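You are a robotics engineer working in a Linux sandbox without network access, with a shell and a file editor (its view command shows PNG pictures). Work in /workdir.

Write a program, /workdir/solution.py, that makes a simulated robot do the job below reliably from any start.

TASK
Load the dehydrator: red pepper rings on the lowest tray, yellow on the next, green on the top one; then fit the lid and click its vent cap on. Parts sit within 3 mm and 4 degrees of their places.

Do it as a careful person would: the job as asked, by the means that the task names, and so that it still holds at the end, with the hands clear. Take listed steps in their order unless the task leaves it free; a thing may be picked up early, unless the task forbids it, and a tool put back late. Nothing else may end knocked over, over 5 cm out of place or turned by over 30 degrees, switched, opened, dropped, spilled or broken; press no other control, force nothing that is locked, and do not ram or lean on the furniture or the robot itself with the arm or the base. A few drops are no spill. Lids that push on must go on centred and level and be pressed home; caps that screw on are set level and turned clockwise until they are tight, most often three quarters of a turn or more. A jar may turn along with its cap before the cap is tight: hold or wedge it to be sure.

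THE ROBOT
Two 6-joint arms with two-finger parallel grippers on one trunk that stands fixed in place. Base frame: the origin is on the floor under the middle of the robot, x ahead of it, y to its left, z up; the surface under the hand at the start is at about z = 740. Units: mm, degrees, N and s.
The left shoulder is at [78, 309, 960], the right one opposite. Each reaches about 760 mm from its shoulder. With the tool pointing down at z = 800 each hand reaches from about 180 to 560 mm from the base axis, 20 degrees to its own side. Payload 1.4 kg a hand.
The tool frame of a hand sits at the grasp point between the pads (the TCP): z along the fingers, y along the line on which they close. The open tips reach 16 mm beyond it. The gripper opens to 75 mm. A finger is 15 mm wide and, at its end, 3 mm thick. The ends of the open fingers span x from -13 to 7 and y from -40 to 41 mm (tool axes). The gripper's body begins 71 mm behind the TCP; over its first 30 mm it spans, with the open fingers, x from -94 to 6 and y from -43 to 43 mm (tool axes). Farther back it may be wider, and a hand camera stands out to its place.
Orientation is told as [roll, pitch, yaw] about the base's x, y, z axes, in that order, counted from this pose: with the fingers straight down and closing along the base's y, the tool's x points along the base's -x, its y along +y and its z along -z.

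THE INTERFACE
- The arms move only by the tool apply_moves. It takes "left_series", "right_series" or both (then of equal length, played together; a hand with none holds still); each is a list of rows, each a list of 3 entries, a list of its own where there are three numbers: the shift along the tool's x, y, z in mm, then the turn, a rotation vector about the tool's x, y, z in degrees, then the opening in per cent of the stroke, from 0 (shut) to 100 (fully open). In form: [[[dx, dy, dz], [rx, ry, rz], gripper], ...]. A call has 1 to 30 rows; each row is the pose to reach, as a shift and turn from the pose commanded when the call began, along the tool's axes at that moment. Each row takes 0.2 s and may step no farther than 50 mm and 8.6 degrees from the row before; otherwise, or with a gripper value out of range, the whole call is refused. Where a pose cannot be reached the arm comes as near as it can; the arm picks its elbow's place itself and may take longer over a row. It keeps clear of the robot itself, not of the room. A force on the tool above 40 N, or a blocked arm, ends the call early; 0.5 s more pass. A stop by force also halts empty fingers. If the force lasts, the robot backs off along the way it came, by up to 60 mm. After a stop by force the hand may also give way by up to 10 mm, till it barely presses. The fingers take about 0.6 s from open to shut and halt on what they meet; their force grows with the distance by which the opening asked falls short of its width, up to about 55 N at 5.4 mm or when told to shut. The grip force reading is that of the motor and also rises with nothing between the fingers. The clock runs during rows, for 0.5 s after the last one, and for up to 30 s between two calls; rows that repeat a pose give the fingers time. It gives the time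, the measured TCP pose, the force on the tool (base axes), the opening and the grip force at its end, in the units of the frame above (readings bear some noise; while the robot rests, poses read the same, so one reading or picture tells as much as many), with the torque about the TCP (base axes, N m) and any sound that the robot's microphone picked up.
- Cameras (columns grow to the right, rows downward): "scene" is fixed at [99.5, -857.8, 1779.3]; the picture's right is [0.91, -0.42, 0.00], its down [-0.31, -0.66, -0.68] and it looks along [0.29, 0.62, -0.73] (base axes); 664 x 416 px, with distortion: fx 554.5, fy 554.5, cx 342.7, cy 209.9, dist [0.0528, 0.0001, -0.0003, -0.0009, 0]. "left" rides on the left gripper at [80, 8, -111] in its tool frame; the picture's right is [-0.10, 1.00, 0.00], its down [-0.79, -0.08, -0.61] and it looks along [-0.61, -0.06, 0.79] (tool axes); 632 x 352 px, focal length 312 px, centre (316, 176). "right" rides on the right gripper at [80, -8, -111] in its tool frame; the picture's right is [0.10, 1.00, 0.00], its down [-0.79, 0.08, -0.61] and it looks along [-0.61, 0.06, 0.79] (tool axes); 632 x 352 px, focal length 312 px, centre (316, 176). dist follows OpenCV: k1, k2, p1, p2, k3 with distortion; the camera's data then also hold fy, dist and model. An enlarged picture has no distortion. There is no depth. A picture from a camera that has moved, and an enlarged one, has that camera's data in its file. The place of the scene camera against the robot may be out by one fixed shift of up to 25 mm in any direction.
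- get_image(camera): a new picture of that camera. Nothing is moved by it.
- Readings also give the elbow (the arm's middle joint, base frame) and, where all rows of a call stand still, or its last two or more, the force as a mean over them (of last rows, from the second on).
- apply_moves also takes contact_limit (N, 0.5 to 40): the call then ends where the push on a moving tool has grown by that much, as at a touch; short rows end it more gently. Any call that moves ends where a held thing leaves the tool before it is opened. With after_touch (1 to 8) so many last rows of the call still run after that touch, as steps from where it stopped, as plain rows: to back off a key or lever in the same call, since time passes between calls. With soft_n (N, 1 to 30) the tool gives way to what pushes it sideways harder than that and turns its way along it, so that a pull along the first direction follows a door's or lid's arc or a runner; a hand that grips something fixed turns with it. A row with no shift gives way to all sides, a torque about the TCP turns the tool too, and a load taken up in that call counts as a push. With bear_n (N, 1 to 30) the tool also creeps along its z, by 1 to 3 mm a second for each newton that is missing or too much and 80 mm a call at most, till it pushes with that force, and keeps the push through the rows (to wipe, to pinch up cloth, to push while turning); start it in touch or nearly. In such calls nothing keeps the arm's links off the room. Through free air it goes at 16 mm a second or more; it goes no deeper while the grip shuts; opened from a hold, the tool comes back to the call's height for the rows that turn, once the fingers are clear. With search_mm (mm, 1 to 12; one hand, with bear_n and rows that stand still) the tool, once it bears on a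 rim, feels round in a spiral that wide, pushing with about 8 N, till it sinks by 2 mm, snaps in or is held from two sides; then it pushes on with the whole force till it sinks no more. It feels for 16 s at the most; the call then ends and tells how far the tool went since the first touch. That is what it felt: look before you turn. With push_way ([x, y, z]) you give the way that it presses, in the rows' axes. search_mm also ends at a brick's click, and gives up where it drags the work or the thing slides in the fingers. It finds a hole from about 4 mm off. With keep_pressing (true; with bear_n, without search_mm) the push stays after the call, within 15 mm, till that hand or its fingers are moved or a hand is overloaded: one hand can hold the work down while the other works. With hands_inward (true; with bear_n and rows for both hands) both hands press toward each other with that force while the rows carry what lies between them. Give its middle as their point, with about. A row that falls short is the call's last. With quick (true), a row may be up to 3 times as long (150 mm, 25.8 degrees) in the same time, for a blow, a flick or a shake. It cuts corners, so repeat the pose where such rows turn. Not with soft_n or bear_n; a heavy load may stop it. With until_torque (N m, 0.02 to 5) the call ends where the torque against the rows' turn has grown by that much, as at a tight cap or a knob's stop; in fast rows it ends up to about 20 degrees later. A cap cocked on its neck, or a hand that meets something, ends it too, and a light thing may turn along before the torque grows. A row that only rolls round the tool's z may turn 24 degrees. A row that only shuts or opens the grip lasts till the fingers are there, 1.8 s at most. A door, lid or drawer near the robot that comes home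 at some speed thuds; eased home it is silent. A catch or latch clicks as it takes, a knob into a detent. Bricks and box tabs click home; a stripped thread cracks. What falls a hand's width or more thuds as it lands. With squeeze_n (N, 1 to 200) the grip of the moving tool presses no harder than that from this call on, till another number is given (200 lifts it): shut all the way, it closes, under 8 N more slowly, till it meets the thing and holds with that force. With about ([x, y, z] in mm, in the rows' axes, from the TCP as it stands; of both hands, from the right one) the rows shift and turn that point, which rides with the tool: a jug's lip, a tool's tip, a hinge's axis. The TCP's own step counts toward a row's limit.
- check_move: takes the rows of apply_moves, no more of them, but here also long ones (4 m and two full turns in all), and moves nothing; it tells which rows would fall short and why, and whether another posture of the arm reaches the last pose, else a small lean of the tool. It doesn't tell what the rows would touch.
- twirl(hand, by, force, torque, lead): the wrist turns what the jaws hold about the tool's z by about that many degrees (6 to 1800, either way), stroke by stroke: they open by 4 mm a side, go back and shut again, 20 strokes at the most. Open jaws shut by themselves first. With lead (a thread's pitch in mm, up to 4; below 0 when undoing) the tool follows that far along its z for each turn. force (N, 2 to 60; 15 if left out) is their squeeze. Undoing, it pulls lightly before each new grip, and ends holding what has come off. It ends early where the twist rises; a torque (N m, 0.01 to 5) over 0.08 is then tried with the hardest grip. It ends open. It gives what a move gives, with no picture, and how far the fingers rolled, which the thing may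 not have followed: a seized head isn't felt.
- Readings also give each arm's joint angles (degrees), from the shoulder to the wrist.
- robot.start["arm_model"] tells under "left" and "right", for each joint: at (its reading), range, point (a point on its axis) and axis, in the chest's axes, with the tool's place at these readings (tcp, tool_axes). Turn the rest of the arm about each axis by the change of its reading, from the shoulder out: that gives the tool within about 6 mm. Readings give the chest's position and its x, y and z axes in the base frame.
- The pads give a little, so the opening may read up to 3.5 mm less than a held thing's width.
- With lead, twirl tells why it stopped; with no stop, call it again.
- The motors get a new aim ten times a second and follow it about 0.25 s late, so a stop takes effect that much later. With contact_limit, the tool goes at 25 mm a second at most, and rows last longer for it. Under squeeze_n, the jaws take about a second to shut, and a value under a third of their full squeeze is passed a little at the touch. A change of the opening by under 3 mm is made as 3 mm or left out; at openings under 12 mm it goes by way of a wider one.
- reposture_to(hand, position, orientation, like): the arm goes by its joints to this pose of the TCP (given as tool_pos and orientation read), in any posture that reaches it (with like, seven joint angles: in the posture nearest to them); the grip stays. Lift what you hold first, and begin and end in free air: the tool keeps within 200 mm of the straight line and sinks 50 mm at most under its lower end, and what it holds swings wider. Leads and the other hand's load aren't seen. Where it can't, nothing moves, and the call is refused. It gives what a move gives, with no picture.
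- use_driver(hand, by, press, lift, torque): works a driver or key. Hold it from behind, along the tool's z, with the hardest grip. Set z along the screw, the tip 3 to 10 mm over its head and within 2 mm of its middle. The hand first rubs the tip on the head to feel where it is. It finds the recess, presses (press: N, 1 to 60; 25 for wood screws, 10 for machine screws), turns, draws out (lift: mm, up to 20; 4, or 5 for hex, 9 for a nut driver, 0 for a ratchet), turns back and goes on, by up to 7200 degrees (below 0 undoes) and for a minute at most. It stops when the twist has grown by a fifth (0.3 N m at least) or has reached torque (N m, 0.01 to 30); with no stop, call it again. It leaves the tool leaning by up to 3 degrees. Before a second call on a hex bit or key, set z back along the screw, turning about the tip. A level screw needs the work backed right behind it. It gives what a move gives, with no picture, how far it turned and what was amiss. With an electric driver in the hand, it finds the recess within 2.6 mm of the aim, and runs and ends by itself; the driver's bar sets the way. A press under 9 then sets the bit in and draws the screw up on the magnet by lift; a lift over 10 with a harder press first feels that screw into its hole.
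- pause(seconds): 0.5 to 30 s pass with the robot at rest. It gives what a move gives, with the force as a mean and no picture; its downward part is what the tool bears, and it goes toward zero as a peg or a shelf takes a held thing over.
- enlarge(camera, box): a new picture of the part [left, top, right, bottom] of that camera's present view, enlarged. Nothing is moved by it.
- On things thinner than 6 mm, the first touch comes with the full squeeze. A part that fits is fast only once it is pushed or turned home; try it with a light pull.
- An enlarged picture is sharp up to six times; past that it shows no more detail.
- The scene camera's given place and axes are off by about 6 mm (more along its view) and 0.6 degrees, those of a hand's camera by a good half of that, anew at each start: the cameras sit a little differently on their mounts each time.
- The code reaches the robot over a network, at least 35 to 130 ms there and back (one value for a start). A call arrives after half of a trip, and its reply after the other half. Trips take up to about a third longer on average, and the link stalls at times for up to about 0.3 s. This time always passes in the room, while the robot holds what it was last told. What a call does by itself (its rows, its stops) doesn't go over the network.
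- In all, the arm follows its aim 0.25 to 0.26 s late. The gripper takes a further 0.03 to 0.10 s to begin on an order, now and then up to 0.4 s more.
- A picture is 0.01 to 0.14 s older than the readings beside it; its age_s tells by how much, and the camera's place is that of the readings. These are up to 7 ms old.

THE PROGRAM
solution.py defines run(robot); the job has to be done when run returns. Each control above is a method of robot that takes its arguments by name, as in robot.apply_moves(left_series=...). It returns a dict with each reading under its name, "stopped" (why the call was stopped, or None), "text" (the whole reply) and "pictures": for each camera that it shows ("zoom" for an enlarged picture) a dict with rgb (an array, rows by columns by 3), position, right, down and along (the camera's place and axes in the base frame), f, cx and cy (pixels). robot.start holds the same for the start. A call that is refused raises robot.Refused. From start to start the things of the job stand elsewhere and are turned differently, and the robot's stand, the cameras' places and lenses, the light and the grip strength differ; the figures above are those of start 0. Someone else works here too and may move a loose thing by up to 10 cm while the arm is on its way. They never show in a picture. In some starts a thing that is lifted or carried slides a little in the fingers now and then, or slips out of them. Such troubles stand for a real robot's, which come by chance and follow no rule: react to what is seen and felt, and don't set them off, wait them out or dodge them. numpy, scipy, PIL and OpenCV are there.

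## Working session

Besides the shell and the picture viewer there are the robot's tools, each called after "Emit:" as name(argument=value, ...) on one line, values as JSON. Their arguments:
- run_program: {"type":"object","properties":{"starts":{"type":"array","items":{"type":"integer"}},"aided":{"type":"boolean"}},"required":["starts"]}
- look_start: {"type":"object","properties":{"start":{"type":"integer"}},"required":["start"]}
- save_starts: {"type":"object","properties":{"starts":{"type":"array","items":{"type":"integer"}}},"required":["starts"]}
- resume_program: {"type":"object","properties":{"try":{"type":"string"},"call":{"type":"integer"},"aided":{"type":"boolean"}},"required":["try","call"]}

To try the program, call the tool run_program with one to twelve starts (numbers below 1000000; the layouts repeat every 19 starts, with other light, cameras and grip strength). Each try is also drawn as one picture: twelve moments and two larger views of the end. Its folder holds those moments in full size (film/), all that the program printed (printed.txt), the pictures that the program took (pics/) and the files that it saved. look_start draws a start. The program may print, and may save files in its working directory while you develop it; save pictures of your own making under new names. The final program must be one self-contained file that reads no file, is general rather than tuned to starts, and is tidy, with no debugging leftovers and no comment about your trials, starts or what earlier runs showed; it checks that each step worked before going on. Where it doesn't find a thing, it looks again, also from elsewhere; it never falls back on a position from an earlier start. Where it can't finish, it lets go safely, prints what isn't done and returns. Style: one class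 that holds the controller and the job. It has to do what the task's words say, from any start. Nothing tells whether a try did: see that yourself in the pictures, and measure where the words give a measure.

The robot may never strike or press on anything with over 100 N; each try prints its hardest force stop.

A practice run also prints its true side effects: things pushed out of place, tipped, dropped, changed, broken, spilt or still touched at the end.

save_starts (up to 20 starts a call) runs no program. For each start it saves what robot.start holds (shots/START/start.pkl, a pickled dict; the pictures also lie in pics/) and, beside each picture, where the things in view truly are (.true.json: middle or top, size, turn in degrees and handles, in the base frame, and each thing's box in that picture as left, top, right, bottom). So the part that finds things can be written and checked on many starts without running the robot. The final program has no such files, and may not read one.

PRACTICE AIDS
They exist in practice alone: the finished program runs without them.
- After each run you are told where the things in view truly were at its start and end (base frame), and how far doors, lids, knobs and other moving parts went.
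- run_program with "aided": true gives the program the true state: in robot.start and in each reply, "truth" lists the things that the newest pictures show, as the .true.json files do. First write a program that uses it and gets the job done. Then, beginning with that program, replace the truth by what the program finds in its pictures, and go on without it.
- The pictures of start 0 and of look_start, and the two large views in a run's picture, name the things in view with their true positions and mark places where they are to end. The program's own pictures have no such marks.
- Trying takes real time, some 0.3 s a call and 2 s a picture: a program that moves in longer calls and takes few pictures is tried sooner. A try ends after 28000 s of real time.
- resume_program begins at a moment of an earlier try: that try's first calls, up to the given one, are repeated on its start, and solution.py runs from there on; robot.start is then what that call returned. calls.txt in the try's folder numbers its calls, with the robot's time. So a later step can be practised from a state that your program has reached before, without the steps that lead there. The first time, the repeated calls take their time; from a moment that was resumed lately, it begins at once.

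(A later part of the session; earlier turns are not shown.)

Emit:
run_program(starts=[134,135,136,137,138,139,140,141,142,143])

```text
start 134: the program ran to its end; ended at 1583 s after 800 calls; force stops 0; side effects: none; picture: runs/046_start134/film.png
truly, at the start (base frame, mm): dehydrator base middle [413.0, 318.0, 771.0], turned -90.0 degrees; drying tray middle [283.0, 585.0, 757.0], turned 3.0 degrees; red pepper ring middle [329.0, -63.0, 758.0], turned 12.0 degrees; red pepper ring middle [520.0, -46.0, 748.0], turned 88.0 degrees; red pepper ring middle [514.0, -160.0, 748.0], turned -173.0 degrees; red pepper ring middle [236.0, 106.0, 758.0], turned 55.0 degrees; drying tray middle [323.0, 835.0, 757.0], turned -81.0 degrees; yellow pepper ring middle [349.0, 149.0, 758.0], turned -151.0 degrees; yellow pepper ring middle [331.0, -148.0, 758.0], turned 28.0 degrees; yellow pepper ring middle [241.0, -65.0, 758.0], turned 37.0 degrees; yellow pepper ring middle [419.0, -193.0, 758.0], turned 128.0 degrees; drying tray middle [526.0, 580.0, 757.0], turned 14.0 degrees; green pepper ring middle [456.0, 54.0, 758.0], turned -10.0 degrees; green pepper ring middle [274.0, -234.0, 748.0], turned -56.0 degrees; green pepper ring middle [583.0, 377.0, 748.0], turned -30.0 degrees; green pepper ring middle [328.0, 24.0, 758.0], turned 67.0 degrees
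truly, at the end (base frame, mm): dehydrator base middle [340.0, 315.0, 771.0], turned -93.0 degrees; drying tray middle [340.0, 315.0, 812.0], turned -41.0 degrees; red pepper ring middle [299.0, 278.0, 807.0], turned 87.0 degrees; red pepper ring middle [381.0, 352.0, 807.0], turned 87.0 degrees; red pepper ring middle [378.0, 275.0, 807.0], turned -4.0 degrees; red pepper ring middle [303.0, 355.0, 807.0], turned 87.0 degrees; drying tray middle [340.0, 314.0, 866.0], turned -132.0 degrees; yellow pepper ring middle [300.0, 278.0, 834.0], turned -91.0 degrees; yellow pepper ring middle [381.0, 352.0, 834.0], turned 88.0 degrees; yellow pepper ring middle [305.0, 354.0, 834.0], turned 86.0 degrees; yellow pepper ring middle [377.0, 273.0, 834.0], turned 178.0 degrees; drying tray middle [341.0, 314.0, 839.0], turned -13.0 degrees; green pepper ring middle [299.0, 277.0, 861.0], turned -4.0 degrees; green pepper ring middle [376.0, 274.0, 861.0], turned -3.0 degrees; green pepper ring middle [381.0, 352.0, 861.0], turned -3.0 degrees; green pepper ring middle [304.0, 355.0, 861.0], turned 86.0 degrees

start 135: the program ran to its end; ended at 1608 s after 831 calls; force stops 0; side effects: none; picture: runs/046_start135/film.png
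truly, at the start (base frame, mm): dehydrator base middle [440.0, 220.0, 771.0], turned -87.0 degrees; drying tray middle [277.0, 454.0, 757.0], turned 3.0 degrees; red pepper ring middle [325.0, -150.0, 758.0], turned 10.0 degrees; red pepper ring middle [239.0, -64.0, 758.0], turned 23.0 degrees; red pepper ring middle [411.0, -149.0, 758.0], turned 73.0 degrees; red pepper ring middle [252.0, 51.0, 758.0], turned -102.0 degrees; drying tray middle [308.0, 696.0, 757.0], turned 7.0 degrees; yellow pepper ring middle [326.0, 21.0, 758.0], turned 82.0 degrees; yellow pepper ring middle [336.0, -332.0, 748.0], turned 41.0 degrees; yellow pepper ring middle [238.0, -148.0, 758.0], turned 36.0 degrees; yellow pepper ring middle [438.0, -276.0, 758.0], turned 114.0 degrees; drying tray middle [528.0, 509.0, 757.0], turned -11.0 degrees; green pepper ring middle [437.0, -49.0, 758.0], turned 106.0 degrees; green pepper ring middle [304.0, -233.0, 758.0], turned 151.0 degrees; green pepper ring middle [471.0, 48.0, 755.0], turned -178.0 degrees; green pepper ring middle [328.0, -62.0, 758.0], turned 65.0 degrees
truly, at the end (base frame, mm): dehydrator base middle [440.0, 220.0, 771.0], turned -87.0 degrees; drying tray middle [440.0, 220.0, 812.0], turned -47.0 degrees; red pepper ring middle [403.0, 179.0, 807.0], turned -177.0 degrees; red pepper ring middle [476.0, 260.0, 807.0], turned -88.0 degrees; red pepper ring middle [481.0, 183.0, 807.0], turned 91.0 degrees; red pepper ring middle [400.0, 255.0, 807.0], turned -86.0 degrees; drying tray middle [440.0, 219.0, 839.0], turned -67.0 degrees; yellow pepper ring middle [400.0, 257.0, 834.0], turned 92.0 degrees; yellow pepper ring middle [481.0, 182.0, 834.0], turned 93.0 degrees; yellow pepper ring middle [404.0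, 179.0, 834.0], turned 5.0 degrees; yellow pepper ring middle [477.0, 261.0, 834.0], turned -86.0 degrees; drying tray middle [440.0, 219.0, 866.0], turned -47.0 degrees; green pepper ring middle [481.0, 183.0, 861.0], turned 93.0 degrees; green pepper ring middle [404.0, 180.0, 861.0], turned -87.0 degrees; green pepper ring middle [476.0, 261.0, 861.0], turned -177.0 degrees; green pepper ring middle [400.0, 255.0, 861.0], turned 93.0 degrees

start 136: the program ran to its end; ended at 1597 s after 875 calls; force stops 0; side effects: none; picture: runs/046_start136/film.png
truly, at the start (base frame, mm): dehydrator base middle [463.0, 318.0, 771.0], turned -90.0 degrees; drying tray middle [333.0, 542.0, 757.0], turned 2.0 degrees; red pepper ring middle [375.0, -50.0, 758.0], turned 10.0 degrees; red pepper ring middle [334.0, 32.0, 758.0], turned -80.0 degrees; red pepper ring middle [278.0, -242.0, 748.0], turned -157.0 degrees; red pepper ring middle [341.0, 121.0, 758.0], turned -136.0 degrees; drying tray middle [327.0, 813.0, 757.0], turned 87.0 degrees; yellow pepper ring middle [640.0, 239.0, 748.0], turned -147.0 degrees; yellow pepper ring middle [414.0, -199.0, 755.0], turned -148.0 degrees; yellow pepper ring middle [288.0, -48.0, 758.0], turned 36.0 degrees; yellow pepper ring middle [494.0, -150.0, 758.0], turned -175.0 degrees; drying tray middle [576.0, 608.0, 757.0], turned 12.0 degrees; green pepper ring middle [498.0, 31.0, 758.0], turned -98.0 degrees; green pepper ring middle [666.0, -178.0, 748.0], turned 41.0 degrees; green pepper ring middle [518.0, 154.0, 755.0], turned -107.0 degrees; green pepper ring middle [420.0, 150.0, 758.0], turned 99.0 degrees
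truly, at the end (base frame, mm): dehydrator base middle [463.0, 318.0, 771.0], turned -90.0 degrees; drying tray middle [464.0, 319.0, 812.0], turned -40.0 degrees; red pepper ring middle [503.0, 357.0, 807.0], turned 1.0 degrees; red pepper ring middle [425.0, 280.0, 807.0], turned 0.0 degrees; red pepper ring middle [501.0, 279.0, 807.0], turned -90.0 degrees; red pepper ring middle [424.0, 357.0, 807.0], turned -91.0 degrees; drying tray middle [463.0, 318.0, 839.0], turned 29.0 degrees; yellow pepper ring middle [502.0, 357.0, 834.0], turned 180.0 degrees; yellow pepper ring middle [425.0, 279.0, 834.0], turned 2.0 degrees; yellow pepper ring middle [424.0, 356.0, 834.0], turned 89.0 degrees; yellow pepper ring middle [502.0, 279.0, 834.0], turned -180.0 degrees; drying tray middle [463.0, 317.0, 866.0], turned -19.0 degrees; green pepper ring middle [501.0, 356.0, 861.0], turned 0.0 degrees; green pepper ring middle [425.0, 354.0, 861.0], turned 89.0 degrees; green pepper ring middle [502.0, 279.0, 861.0], turned -179.0 degrees; green pepper ring middle [425.0, 279.0, 861.0], turned -179.0 degrees

start 137: the program ran to its end; ended at 1416 s after 753 calls; force stops 0; side effects: none; picture: runs/046_start137/film.png
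truly, at the start (base frame, mm): dehydrator base middle [454.0, 262.0, 771.0], turned -95.0 degrees; drying tray middle [275.0, 519.0, 757.0], turned 5.0 degrees; red pepper ring middle [355.0, -89.0, 758.0], turned -171.0 degrees; red pepper ring middle [230.0, -15.0, 758.0], turned 24.0 degrees; red pepper ring middle [561.0, 88.0, 748.0], turned -54.0 degrees; red pepper ring middle [228.0, 71.0, 758.0], turned 54.0 degrees; drying tray middle [396.0, 772.0, 757.0], turned 94.0 degrees; yellow pepper ring middle [316.0, 71.0, 758.0], turned 83.0 degrees; yellow pepper ring middle [272.0, -189.0, 758.0], turned -46.0 degrees; yellow pepper ring middle [273.0, -94.0, 758.0], turned 81.0 degrees; yellow pepper ring middle [428.0, -129.0, 758.0], turned -77.0 degrees; drying tray middle [499.0, 500.0, 757.0], turned -1.0 degrees; green pepper ring middle [442.0, -19.0, 758.0], turned -151.0 degrees; green pepper ring middle [322.0, -290.0, 748.0], turned -13.0 degrees; green pepper ring middle [402.0, 73.0, 758.0], turned 79.0 degrees; green pepper ring middle [318.0, -12.0, 758.0], turned 66.0 degrees
truly, at the end (base frame, mm): dehydrator base middle [454.0, 262.0, 771.0], turned -95.0 degrees; drying tray middle [454.0, 261.0, 812.0], turned -55.0 degrees; red pepper ring middle [411.0, 225.0, 807.0], turned -97.0 degrees; red pepper ring middle [489.0, 220.0, 807.0], turned 177.0 degrees; red pepper ring middle [495.0, 297.0, 807.0], turned -4.0 degrees; red pepper ring middle [418.0, 303.0, 807.0], turned 86.0 degrees; drying tray middle [454.0, 262.0, 866.0], turned 35.0 degrees; yellow pepper ring middle [418.0, 303.0, 834.0], turned 85.0 degrees; yellow pepper ring middle [490.0, 219.0, 834.0], turned -4.0 degrees; yellow pepper ring middle [412.0, 225.0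, 834.0], turned 175.0 degrees; yellow pepper ring middle [495.0, 297.0, 834.0], turned -4.0 degrees; drying tray middle [453.0, 261.0, 839.0], turned -25.0 degrees; green pepper ring middle [490.0, 221.0, 861.0], turned 176.0 degrees; green pepper ring middle [497.0, 298.0, 861.0], turned 175.0 degrees; green pepper ring middle [421.0, 303.0, 861.0], turned 83.0 degrees; green pepper ring middle [413.0, 227.0, 861.0], turned 87.0 degrees

start 138: the program ran to its end; ended at 1863 s after 940 calls; force stops 0; side effects: none; picture: runs/046_start138/film.png
truly, at the start (base frame, mm): dehydrator base middle [467.0, 219.0, 771.0], turned -93.0 degrees; drying tray middle [334.0, 455.0, 757.0], turned 5.0 degrees; red pepper ring middle [279.0, -282.0, 755.0], turned -66.0 degrees; red pepper ring middle [272.0, -52.0, 758.0], turned 20.0 degrees; red pepper ring middle [470.0, -156.0, 758.0], turned -73.0 degrees; red pepper ring middle [284.0, 46.0, 758.0], turned -119.0 degrees; drying tray middle [358.0, 696.0, 757.0], turned 7.0 degrees; yellow pepper ring middle [408.0, 65.0, 758.0], turned 174.0 degrees; yellow pepper ring middle [575.0, -262.0, 748.0], turned -175.0 degrees; yellow pepper ring middle [267.0, -136.0, 758.0], turned 33.0 degrees; yellow pepper ring middle [360.0, -247.0, 758.0], turned -104.0 degrees; drying tray middle [580.0, 519.0, 757.0], turned 4.0 degrees; green pepper ring middle [638.0, 124.0, 748.0], turned -126.0 degrees; green pepper ring middle [398.0, -340.0, 748.0], turned -98.0 degrees; green pepper ring middle [491.0, 61.0, 756.0], turned 110.0 degrees; green pepper ring middle [462.0, -30.0, 758.0], turned -166.0 degrees
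truly, at the end (base frame, mm): dehydrator base middle [467.0, 219.0, 771.0], turned -93.0 degrees; drying tray middle [468.0, 218.0, 812.0], turned -34.0 degrees; red pepper ring middle [506.0, 178.0, 807.0], turned 88.0 degrees; red pepper ring middle [431.0, 260.0, 807.0], turned 88.0 degrees; red pepper ring middle [508.0, 255.0, 807.0], turned -3.0 degrees; red pepper ring middle [426.0, 182.0, 807.0], turned -95.0 degrees; drying tray middle [468.0, 220.0, 839.0], turned -52.0 degrees; yellow pepper ring middle [431.0, 260.0, 834.0], turned 178.0 degrees; yellow pepper ring middle [508.0, 257.0, 834.0], turned -93.0 degrees; yellow pepper ring middle [427.0, 183.0, 834.0], turned 87.0 degrees; yellow pepper ring middle [506.0, 179.0, 834.0], turned -92.0 degrees; drying tray middle [468.0, 220.0, 866.0], turned -32.0 degrees; green pepper ring middle [431.0, 260.0, 861.0], turned 177.0 degrees; green pepper ring middle [509.0, 256.0, 861.0], turned 87.0 degrees; green pepper ring middle [429.0, 183.0, 861.0], turned -91.0 degrees; green pepper ring middle [507.0, 179.0, 861.0], turned 179.0 degrees

start 139: the program ran to its end; ended at 1831 s after 950 calls; force stops 0; side effects: none; picture: runs/046_start139/film.png
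truly, at the start (base frame, mm): dehydrator base middle [509.0, 362.0, 771.0], turned -89.0 degrees; drying tray middle [393.0, 613.0, 757.0], turned 0.0 degrees; red pepper ring middle [635.0, 190.0, 748.0], turned -65.0 degrees; red pepper ring middle [345.0, 95.0, 758.0], turned 23.0 degrees; red pepper ring middle [427.0, -183.0, 748.0], turned 82.0 degrees; red pepper ring middle [345.0, 181.0, 758.0], turned 53.0 degrees; drying tray middle [408.0, 846.0, 757.0], turned 7.0 degrees; yellow pepper ring middle [534.0, 138.0, 758.0], turned 65.0 degrees; yellow pepper ring middle [430.0, -77.0, 758.0], turned 25.0 degrees; yellow pepper ring middle [401.0, 4.0, 758.0], turned 98.0 degrees; yellow pepper ring middle [517.0, -78.0, 758.0], turned 40.0 degrees; drying tray middle [626.0, 630.0, 757.0], turned 14.0 degrees; green pepper ring middle [640.0, -166.0, 748.0], turned 50.0 degrees; green pepper ring middle [351.0, -144.0, 754.0], turned -12.0 degrees; green pepper ring middle [668.0, 345.0, 748.0], turned -29.0 degrees; green pepper ring middle [433.0, 96.0, 758.0], turned 64.0 degrees
truly, at the end (base frame, mm): dehydrator base middle [509.0, 362.0, 771.0], turned -89.0 degrees; drying tray middle [509.0, 363.0, 812.0], turned -29.0 degrees; red pepper ring middle [471.0, 322.0, 807.0], turned -91.0 degrees; red pepper ring middle [548.0, 325.0, 807.0], turned -179.0 degrees; red pepper ring middle [546.0, 402.0, 807.0], turned -178.0 degrees; red pepper ring middle [470.0, 401.0, 807.0], turned 91.0 degrees; drying tray middle [508.0, 363.0, 839.0], turned -29.0 degrees; yellow pepper ring middle [469.0, 401.0, 834.0], turned 91.0 degrees; yellow pepper ring middle [545.0, 403.0, 834.0], turned 91.0 degrees; yellow pepper ring middle [470.0, 324.0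, 834.0], turned -179.0 degrees; yellow pepper ring middle [547.0, 325.0, 834.0], turned 91.0 degrees; drying tray middle [508.0, 363.0, 866.0], turned -8.0 degrees; green pepper ring middle [549.0, 326.0, 861.0], turned -178.0 degrees; green pepper ring middle [547.0, 403.0, 861.0], turned 91.0 degrees; green pepper ring middle [471.0, 324.0, 861.0], turned -1.0 degrees; green pepper ring middle [470.0, 401.0, 861.0], turned 90.0 degrees

start 140: the program ran to its end; ended at 1471 s after 759 calls; force stops 0; side effects: none; picture: runs/046_start140/film.png
truly, at the start (base frame, mm): dehydrator base middle [505.0, 263.0, 771.0], turned -89.0 degrees; drying tray middle [289.0, 501.0, 757.0], turned 1.0 degrees; red pepper ring middle [286.0, 164.0, 748.0], turned 140.0 degrees; red pepper ring middle [317.0, 258.0, 748.0], turned -51.0 degrees; red pepper ring middle [411.0, -99.0, 758.0], turned 73.0 degrees; red pepper ring middle [239.0, 72.0, 758.0], turned 53.0 degrees; drying tray middle [305.0, 735.0, 757.0], turned 9.0 degrees; yellow pepper ring middle [326.0, 71.0, 758.0], turned 82.0 degrees; yellow pepper ring middle [252.0, -223.0, 758.0], turned 170.0 degrees; yellow pepper ring middle [238.0, -98.0, 758.0], turned 36.0 degrees; yellow pepper ring middle [443.0, -10.0, 758.0], turned -77.0 degrees; drying tray middle [520.0, 538.0, 757.0], turned 5.0 degrees; green pepper ring middle [580.0, 98.0, 748.0], turned 159.0 degrees; green pepper ring middle [537.0, -260.0, 748.0], turned 138.0 degrees; green pepper ring middle [413.0, 90.0, 758.0], turned 3.0 degrees; green pepper ring middle [328.0, -12.0, 758.0], turned 65.0 degrees
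truly, at the end (base frame, mm): dehydrator base middle [505.0, 263.0, 771.0], turned -89.0 degrees; drying tray middle [506.0, 263.0, 812.0], turned -39.0 degrees; red pepper ring middle [466.0, 301.0, 807.0], turned 179.0 degrees; red pepper ring middle [544.0, 302.0, 807.0], turned 1.0 degrees; red pepper ring middle [545.0, 224.0, 807.0], turned 90.0 degrees; red pepper ring middle [467.0, 223.0, 807.0], turned -179.0 degrees; drying tray middle [505.0, 263.0, 839.0], turned -59.0 degrees; yellow pepper ring middle [468.0, 224.0, 834.0], turned -180.0 degrees; yellow pepper ring middle [545.0, 225.0, 834.0], turned -89.0 degrees; yellow pepper ring middle [467.0, 301.0, 834.0], turned 89.0 degrees; yellow pepper ring middle [544.0, 303.0, 834.0], turned 1.0 degrees; drying tray middle [505.0, 263.0, 866.0], turned -29.0 degrees; green pepper ring middle [544.0, 302.0, 861.0], turned -178.0 degrees; green pepper ring middle [544.0, 226.0, 861.0], turned -87.0 degrees; green pepper ring middle [467.0, 224.0, 861.0], turned 91.0 degrees; green pepper ring middle [466.0, 301.0, 861.0], turned 89.0 degrees

start 141: the program ran to its end; ended at 1885 s after 960 calls; force stops 0; side effects: none; picture: runs/046_start141/film.png
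truly, at the start (base frame, mm): dehydrator base middle [511.0, 286.0, 771.0], turned -91.0 degrees; drying tray middle [393.0, 513.0, 757.0], turned 0.0 degrees; red pepper ring middle [407.0, -89.0, 758.0], turned 11.0 degrees; red pepper ring middle [517.0, -164.0, 758.0], turned -5.0 degrees; red pepper ring middle [531.0, -85.0, 758.0], turned 165.0 degrees; red pepper ring middle [315.0, 80.0, 758.0], turned 55.0 degrees; drying tray middle [419.0, 739.0, 757.0], turned 7.0 degrees; yellow pepper ring middle [419.0, 83.0, 758.0], turned 129.0 degrees; yellow pepper ring middle [451.0, -288.0, 748.0], turned 27.0 degrees; yellow pepper ring middle [320.0, -90.0, 758.0], turned 37.0 degrees; yellow pepper ring middle [422.0, -170.0, 758.0], turned 148.0 degrees; drying tray middle [666.0, 665.0, 757.0], turned -171.0 degrees; green pepper ring middle [516.0, 77.0, 758.0], turned -62.0 degrees; green pepper ring middle [323.0, -177.0, 758.0], turned 35.0 degrees; green pepper ring middle [696.0, 152.0, 748.0], turned 85.0 degrees; green pepper ring middle [435.0, -8.0, 758.0], turned -100.0 degrees
truly, at the end (base frame, mm): dehydrator base middle [511.0, 286.0, 771.0], turned -91.0 degrees; drying tray middle [510.0, 286.0, 812.0], turned -32.0 degrees; red pepper ring middle [472.0, 327.0, 807.0], turned 89.0 degrees; red pepper ring middle [549.0, 324.0, 807.0], turned 89.0 degrees; red pepper ring middle [547.0, 246.0, 807.0], turned 178.0 degrees; red pepper ring middle [470.0, 249.0, 807.0], turned 89.0 degrees; drying tray middle [510.0, 287.0, 839.0], turned -41.0 degrees; yellow pepper ring middle [471.0, 249.0, 834.0], turned 179.0 degrees; yellow pepper ring middle [551.0, 325.0, 834.0], turned -91.0 degrees; yellow pepper ring middle [472.0,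 326.0, 834.0], turned 87.0 degrees; yellow pepper ring middle [547.0, 247.0, 834.0], turned 178.0 degrees; drying tray middle [510.0, 287.0, 866.0], turned 157.0 degrees; green pepper ring middle [470.0, 248.0, 861.0], turned -2.0 degrees; green pepper ring middle [549.0, 324.0, 861.0], turned 88.0 degrees; green pepper ring middle [547.0, 247.0, 861.0], turned 179.0 degrees; green pepper ring middle [473.0, 326.0, 861.0], turned -93.0 degrees

start 142: the program ran to its end; ended at 1588 s after 834 calls; force stops 0; side effects: none; picture: runs/046_start142/film.png
truly, at the start (base frame, mm): dehydrator base middle [460.0, 206.0, 771.0], turned 1.0 degrees; drying tray middle [271.0, 435.0, 757.0], turned 1.0 degrees; red pepper ring middle [330.0, -145.0, 758.0], turned 9.0 degrees; red pepper ring middle [244.0, -58.0, 758.0], turned 23.0 degrees; red pepper ring middle [409.0, -335.0, 748.0], turned -48.0 degrees; red pepper ring middle [410.0, 21.0, 758.0], turned -177.0 degrees; drying tray middle [376.0, 724.0, 757.0], turned -93.0 degrees; yellow pepper ring middle [332.0, 26.0, 758.0], turned 81.0 degrees; yellow pepper ring middle [289.0, -233.0, 758.0], turned -85.0 degrees; yellow pepper ring middle [242.0, -142.0, 758.0], turned 35.0 degrees; yellow pepper ring middle [429.0, -155.0, 758.0], turned 124.0 degrees; drying tray middle [503.0, 445.0, 757.0], turned 1.0 degrees; green pepper ring middle [566.0, 43.0, 748.0], turned 161.0 degrees; green pepper ring middle [308.0, -331.0, 748.0], turned 135.0 degrees; green pepper ring middle [424.0, -65.0, 758.0], turned 89.0 degrees; green pepper ring middle [333.0, -57.0, 758.0], turned 64.0 degrees
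truly, at the end (base frame, mm): dehydrator base middle [460.0, 206.0, 771.0], turned 1.0 degrees; drying tray middle [461.0, 205.0, 812.0], turned -40.0 degrees; red pepper ring middle [499.0, 244.0, 807.0], turned 90.0 degrees; red pepper ring middle [423.0, 242.0, 807.0], turned 92.0 degrees; red pepper ring middle [501.0, 166.0, 807.0], turned 1.0 degrees; red pepper ring middle [421.0, 165.0, 807.0], turned 179.0 degrees; drying tray middle [460.0, 205.0, 866.0], turned -149.0 degrees; yellow pepper ring middle [421.0, 243.0, 834.0], turned 90.0 degrees; yellow pepper ring middle [422.0, 167.0, 834.0], turned -89.0 degrees; yellow pepper ring middle [501.0, 167.0, 834.0], turned 91.0 degrees; yellow pepper ring middle [499.0, 245.0, 834.0], turned -179.0 degrees; drying tray middle [461.0, 206.0, 839.0], turned -28.0 degrees; green pepper ring middle [498.0, 245.0, 861.0], turned -178.0 degrees; green pepper ring middle [422.0, 167.0, 861.0], turned -176.0 degrees; green pepper ring middle [499.0, 168.0, 861.0], turned 91.0 degrees; green pepper ring middle [420.0, 242.0, 861.0], turned 90.0 degrees

start 143: the program ran to its end; ended at 1650 s after 851 calls; force stops 0; side effects: none; picture: runs/046_start143/film.png
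truly, at the start (base frame, mm): dehydrator base middle [441.0, 212.0, 771.0], turned -82.0 degrees; drying tray middle [343.0, 463.0, 757.0], turned 0.0 degrees; red pepper ring middle [602.0, -291.0, 748.0], turned -5.0 degrees; red pepper ring middle [289.0, -64.0, 758.0], turned 23.0 degrees; red pepper ring middle [410.0, -335.0, 748.0], turned -91.0 degrees; red pepper ring middle [289.0, 22.0, 758.0], turned 53.0 degrees; drying tray middle [358.0, 696.0, 757.0], turned 7.0 degrees; yellow pepper ring middle [376.0, 21.0, 758.0], turned 82.0 degrees; yellow pepper ring middle [375.0, -235.0, 758.0], turned 26.0 degrees; yellow pepper ring middle [394.0, -150.0, 758.0], turned 151.0 degrees; yellow pepper ring middle [491.0, -249.0, 758.0], turned 117.0 degrees; drying tray middle [576.0, 480.0, 757.0], turned 14.0 degrees; green pepper ring middle [461.0, 29.0, 758.0], turned 60.0 degrees; green pepper ring middle [475.0, -94.0, 758.0], turned -104.0 degrees; green pepper ring middle [628.0, 83.0, 748.0], turned -37.0 degrees; green pepper ring middle [398.0, -59.0, 758.0], turned 161.0 degrees
truly, at the end (base frame, mm): dehydrator base middle [441.0, 212.0, 771.0], turned -82.0 degrees; drying tray middle [442.0, 212.0, 812.0], turned -41.0 degrees; red pepper ring middle [485.0, 179.0, 807.0], turned 99.0 degrees; red pepper ring middle [398.0, 247.0, 807.0], turned 99.0 degrees; red pepper ring middle [474.0, 255.0, 807.0], turned -82.0 degrees; red pepper ring middle [409.0, 168.0, 807.0], turned 98.0 degrees; drying tray middle [441.0, 212.0, 839.0], turned -53.0 degrees; yellow pepper ring middle [398.0, 245.0, 834.0], turned 96.0 degrees; yellow pepper ring middle [473.0, 256.0, 834.0], turned 97.0 degrees; yellow pepper ring middle [484.0, 179.0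, 834.0], turned -172.0 degrees; yellow pepper ring middle [408.0, 169.0, 834.0], turned -174.0 degrees; drying tray middle [442.0, 213.0, 866.0], turned -23.0 degrees; green pepper ring middle [399.0, 246.0, 861.0], turned 97.0 degrees; green pepper ring middle [474.0, 257.0, 861.0], turned -83.0 degrees; green pepper ring middle [408.0, 169.0, 861.0], turned 7.0 degrees; green pepper ring middle [486.0, 180.0, 861.0], turned -171.0 degrees
```

```bash
cd /workdir; md5sum solution.py dev/sol_046.py; for d in runs/046_*; do echo "$d: $(wc -c < $d/printed.txt) bytes printed: $(head -c 300 $d/printed.txt)"; done; cat dev/fin.py; ls runs/046_start134; python3 dev/fin.py 046
```

```text
28845c4ea0252bdc9312c0029eacbee3  solution.py
28845c4ea0252bdc9312c0029eacbee3  dev/sol_046.py
runs/046_start134: 0 bytes printed: 
runs/046_start135: 0 bytes printed: 
runs/046_start136: 0 bytes printed: 
runs/046_start137: 0 bytes printed: 
runs/046_start138: 0 bytes printed: 
runs/046_start139: 0 bytes printed: 
runs/046_start140: 0 bytes printed: 
runs/046_start141: 0 bytes printed: 
runs/046_start142: 0 bytes printed: 
runs/046_start143: 0 bytes printed: 
# fin.py RUN: crops of the last film frame about the dehydrator
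import sys,glob,json,numpy as np,cv2
from PIL import Image,ImageDraw
ims=[]
for R in sorted(glob.glob(f'/workdir/runs/{sys.argv[1]}*')):
    f=sorted(glob.glob(R+'/film/*.png'))[-1];im=Image.open(f).convert('RGB')
    s=im.width/664
    c=im.crop((int(230*s),int(20*s),int(430*s),int(220*s))).resize((320,320),Image.LANCZOS)
    ImageDraw.Draw(c).text((3,3),R[-12:],fill=(255,255,0));ims.append(c)
M=Image.new('RGB',(320*4,320*((len(ims)+3)//4)))
for k,c in enumerate(ims): M.paste(c,(k%4*320,k//4*320))
M.save('/workdir/dev/m1.png')
calls.txt
film
film.png
pics
printed.txt
solution.py
```

View /workdir/dev/m1.png

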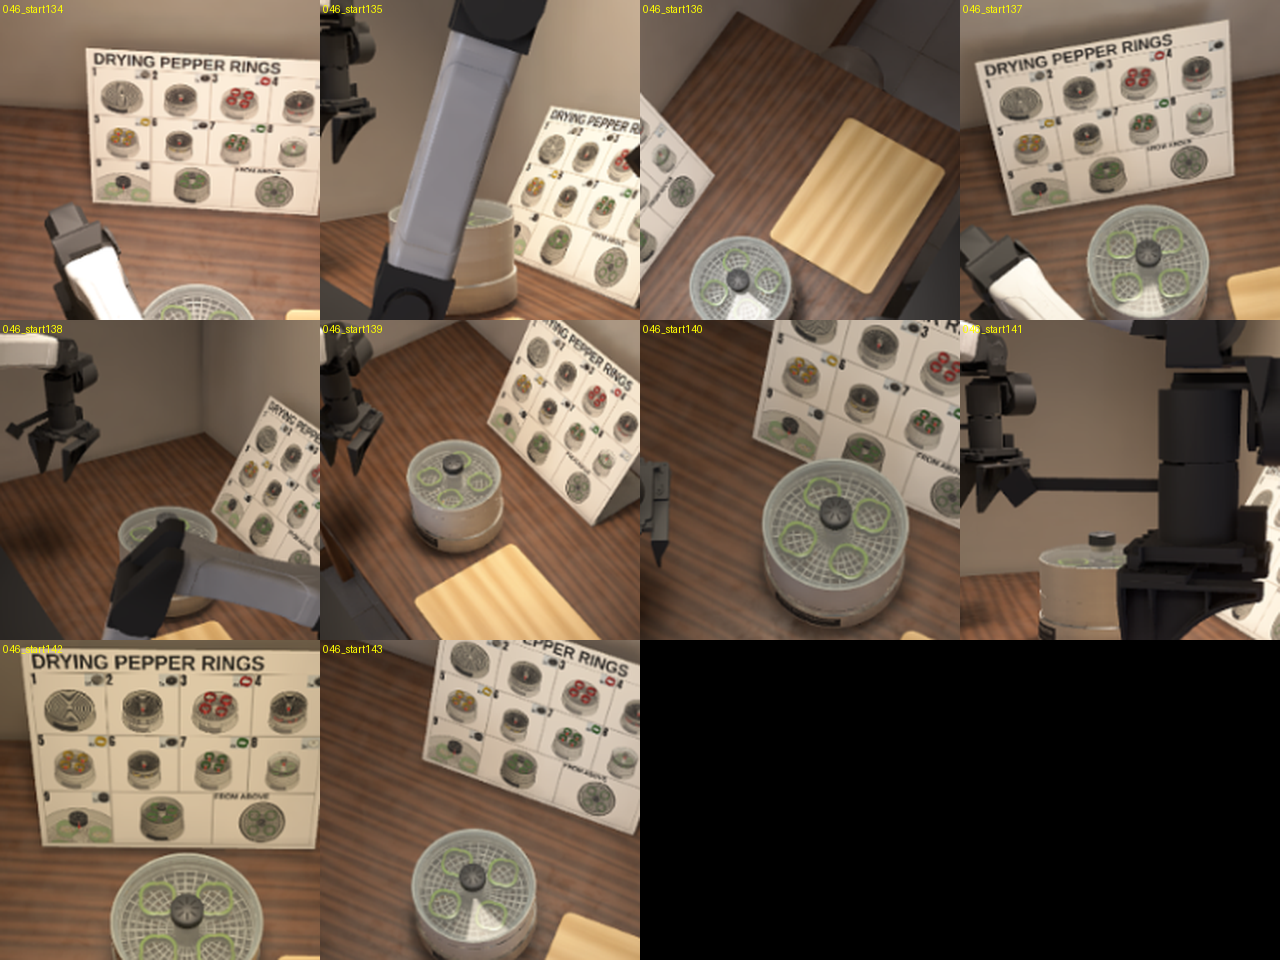

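```bash
cd /workdir; ls runs/046_start134/film; ls runs/046_start134/pics | tail -8; tail -25 runs/046_start134/calls.txt | cut -c1-220; grep -il snap runs/046_*/calls.txt
```

```text
00_0s.png
01_46s.png
02_101s.png
03_176s.png
04_251s.png
05_351s.png
06_547s.png
07_755s.png
08_939s.png
09_1107s.png
10_1373s.png
11_1583s.png
850_left.json
850_left.png
851_zoom.json
851_zoom.png
854_zoom.json
854_zoom.png
857_zoom.json
857_zoom.png
776 1541.6 s enlarge
777 1544.1 s apply_moves
778 1544.3 s get_image
779 1544.5 s enlarge
780 1547.0 s apply_moves
781 1547.1 s get_image
782 1547.2 s enlarge
783 1550.3 s apply_moves
784 1550.5 s enlarge
785 1553.0 s apply_moves
786 1556.1 s apply_moves
787 1557.0 s reposture_to
788 1558.4 s apply_moves
789 1562.3 s apply_moves
790 1565.3 s apply_moves
791 1565.5 s get_image
792 1565.6 s enlarge
793 1568.5 s apply_moves
794 1571.3 s apply_moves
795 1571.5 s enlarge
796 1574.8 s apply_moves
797 1577.6 s apply_moves
798 1577.7 s enlarge
799 1580.8 s apply_moves
800 1583.2 s apply_moves
```

```bash
cd /workdir; python3 - <<'E'
import glob
from PIL import Image,ImageDraw
ims=[]
for R in sorted(glob.glob('runs/046_*')):
    z=sorted(glob.glob(R+'/pics/*_zoom.png'),key=lambda f:int(f.split('/')[-1].split('_')[0]))
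    c=Image.open(z[-1]).convert('RGB');c=c.resize((474,int(474*c.height/c.width)),Image.LANCZOS)
    ImageDraw.Draw(c).text((3,3),R[-12:],fill=(255,255,0));ims.append(c)
h=max(c.height for c in ims)
M=Image.new('RGB',(474*3,h*4))
for k,c in enumerate(ims): M.paste(c,(k%3*474,k//3*h))
M.save('dev/m2.png')
print(Image.open('runs/046_start134/film.png').size)
E
```

```text
(1280, 1000)
```

View /workdir/dev/m2.png

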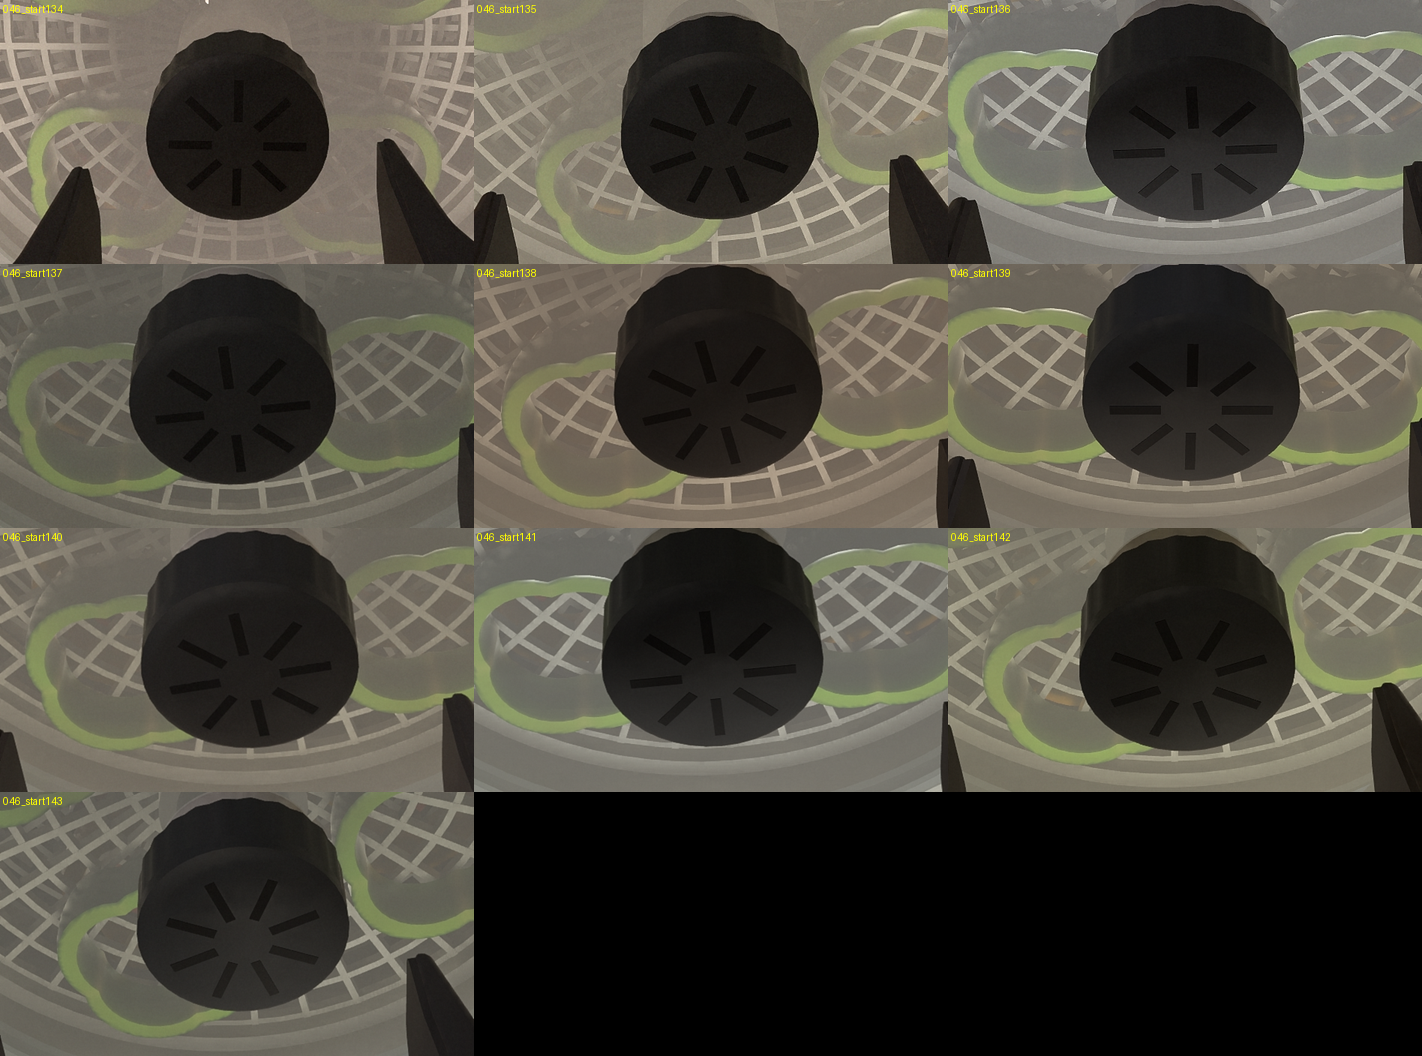

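View /workdir/runs/046_start134/film.png

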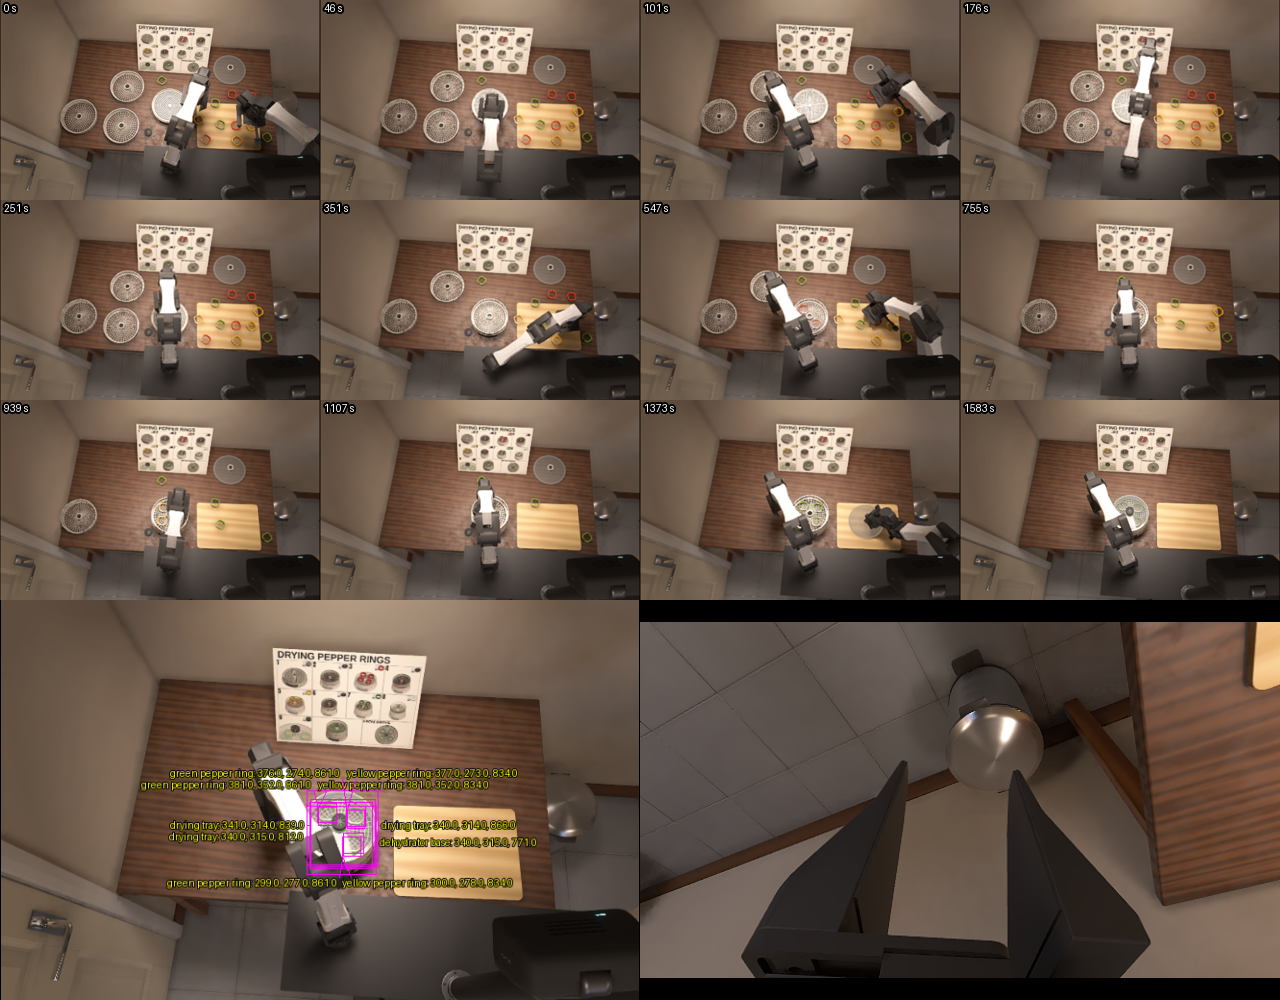

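```bash
cd /workdir; cat > dev/meas046.py <<'E'
import numpy as np
D={
134:((340,315,-93),[(340,315,-41),(340,314,-132),(341,314,-13)],[(299,278,87),(381,352,87),(378,275,-4),(303,355,87),(300,278,-91),(381,352,88),(305,354,86),(377,273,178),(299,277,-4),(376,274,-3),(381,352,-3),(304,355,86)]),
135:((440,220,-87),[(440,220,-47),(440,219,-67),(440,219,-47)],[(403,179,-177),(476,260,-88),(481,183,91),(400,255,-86),(400,257,92),(481,182,93),(404,179,5),(477,261,-86),(481,183,93),(404,180,-87),(476,261,-177),(400,255,93)]),
136:((463,318,-90),[(464,319,-40),(463,318,29),(463,317,-19)],[(503,357,1),(425,280,0),(501,279,-90),(424,357,-91),(502,357,180),(425,279,2),(424,356,89),(502,279,-180),(501,356,0),(425,354,89),(502,279,-179),(425,279,-179)]),
137:((454,262,-95),[(454,261,-55),(454,262,35),(453,261,-25)],[(411,225,-97),(489,220,177),(495,297,-4),(418,303,86),(418,303,85),(490,219,-4),(412,225,175),(495,297,-4),(490,221,176),(497,298,175),(421,303,83),(413,227,87)]),
138:((467,219,-93),[(468,218,-34),(468,220,-52),(468,220,-32)],[(506,178,88),(431,260,88),(508,255,-3),(426,182,-95),(431,260,178),(508,257,-93),(427,183,87),(506,179,-92),(431,260,177),(509,256,87),(429,183,-91),(507,179,179)]),
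139:((509,362,-89),[(509,363,-29),(508,363,-29),(508,363,-8)],[(471,322,-91),(548,325,-179),(546,402,-178),(470,401,91),(469,401,91),(545,403,91),(470,324,-179),(547,325,91),(549,326,-178),(547,403,91),(471,324,-1),(470,401,90)]),
140:((505,263,-89),[(506,263,-39),(505,263,-59),(505,263,-29)],[(466,301,179),(544,302,1),(545,224,90),(467,223,-179),(468,224,-180),(545,225,-89),(467,301,89),(544,303,1),(544,302,-178),(544,226,-87),(467,224,91),(466,301,89)]),
141:((511,286,-91),[(510,286,-32),(510,287,-41),(510,287,157)],[(472,327,89),(549,324,89),(547,246,178),(470,249,89),(471,249,179),(551,325,-91),(472,326,87),(547,247,178),(470,248,-2),(549,324,88),(547,247,179),(473,326,-93)]),
142:((460,206,1),[(461,205,-40),(460,205,-149),(461,206,-28)],[(499,244,90),(423,242,92),(501,166,1),(421,165,179),(421,243,90),(422,167,-89),(501,167,91),(499,245,-179),(498,245,-178),(422,167,-176),(499,168,91),(420,242,90)]),
143:((441,212,-82),[(442,212,-41),(441,212,-53),(442,213,-23)],[(485,179,99),(398,247,99),(474,255,-82),(409,168,98),(398,245,96),(473,256,97),(484,179,-172),(408,169,-174),(399,246,97),(474,257,-83),(408,169,7),(486,180,-171)]),
}
w=lambda a,p:(a+p/2)%p-p/2
for s,(b,T,R) in D.items():
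    P=[np.array(b[:2])+55*np.array([np.cos(a),np.sin(a)]) for a in np.radians(b[2]+45+90*np.arange(4))]
    e=[min(np.hypot(*(p-r[:2])) for p in P) for r in R]
    print(s,'trays %.1f mm %d deg'%(max(np.hypot(t[0]-b[0],t[1]-b[1]) for t in T),max(abs(w(t[2]-b[2],10)) for t in T)),'rings max %.1f mean %.1f mm, %d deg'%(max(e),np.mean(e),max(abs(w(r[2]-b[2],90)) for r in R)), np.round(e,1))
E
python3 dev/meas046.py; ls runs/046_start134/pics | wc -l; head -c 600 runs/046_start134/pics/850_left.json; ls runs/046_start134/pics | grep -c true
```

```text
134 trays 1.4 mm 2 deg rings max 2.6 mean 0.9 mm, 2 deg [0.2 0.2 1.5 0.9 0.9 0.2 2.6 1.1 1.2 0.8 0.2 1.2]
135 trays 1.0 mm 0 deg rings max 2.0 mean 0.9 mm, 2 deg [0.2 1.2 0.2 2.  0.9 1.2 0.8 0.2 0.2 1.2 0.8 2. ]
136 trays 1.4 mm 1 deg rings max 3.0 mean 0.9 mm, 2 deg [1.1 1.3 0.9 0.2 0.2 0.9 0.9 0.2 1.3 3.  0.2 0.9]
137 trays 1.4 mm 0 deg rings max 2.6 mean 1.3 mm, 2 deg [1.9 0.4 1.2 1.3 1.3 1.1 1.7 1.2 1.3 1.1 2.6 1.2]
138 trays 1.4 mm 1 deg rings max 3.3 mean 1.5 mm, 2 deg [2.2 0.8 0.8 0.2 0.8 1.2 1.2 2.4 0.8 1.1 3.  3.3]
139 trays 1.4 mm 1 deg rings max 2.6 mean 1.5 mm, 2 deg [0.5 1.3 1.3 1.  0.9 2.6 1.8 2.  2.2 1.5 1.6 1. ]
140 trays 1.0 mm 0 deg rings max 1.6 mean 0.9 mm, 2 deg [0.6 1.  0.9 0.5 1.3 0.5 1.6 0.9 1.  1.3 0.6 0.6]
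141 trays 1.4 mm 2 deg rings max 2.3 mean 1.5 mm, 2 deg [1.6 1.6 2.2 1.9 1.3 0.9 0.9 2.3 1.5 1.6 2.3 0.5]
142 trays 1.4 mm 1 deg rings max 3.4 mean 1.5 mm, 3 deg [1.8 3.4 2.3 1.6 1.3 0.6 1.6 1.  0.6 0.6 0.6 2.2]
143 trays 1.4 mm 1 deg rings max 2.1 mean 1.2 mm, 2 deg [0.1 2.1 0.9 1.1 0.9 1.1 0.9 0.9 2.1 1.1 0.9 1.5]
704
{"position": [258.9, 311.5, 1102.5], "right": [-0.0746, 0.9969, -0.022], "down": [0.8413, 0.0747, 0.5352], "along": [0.5353, 0.0215, -0.8444], "f": 311.7, "cx": 316.0, "cy": 176.0, "age_s": 0.021}0
```

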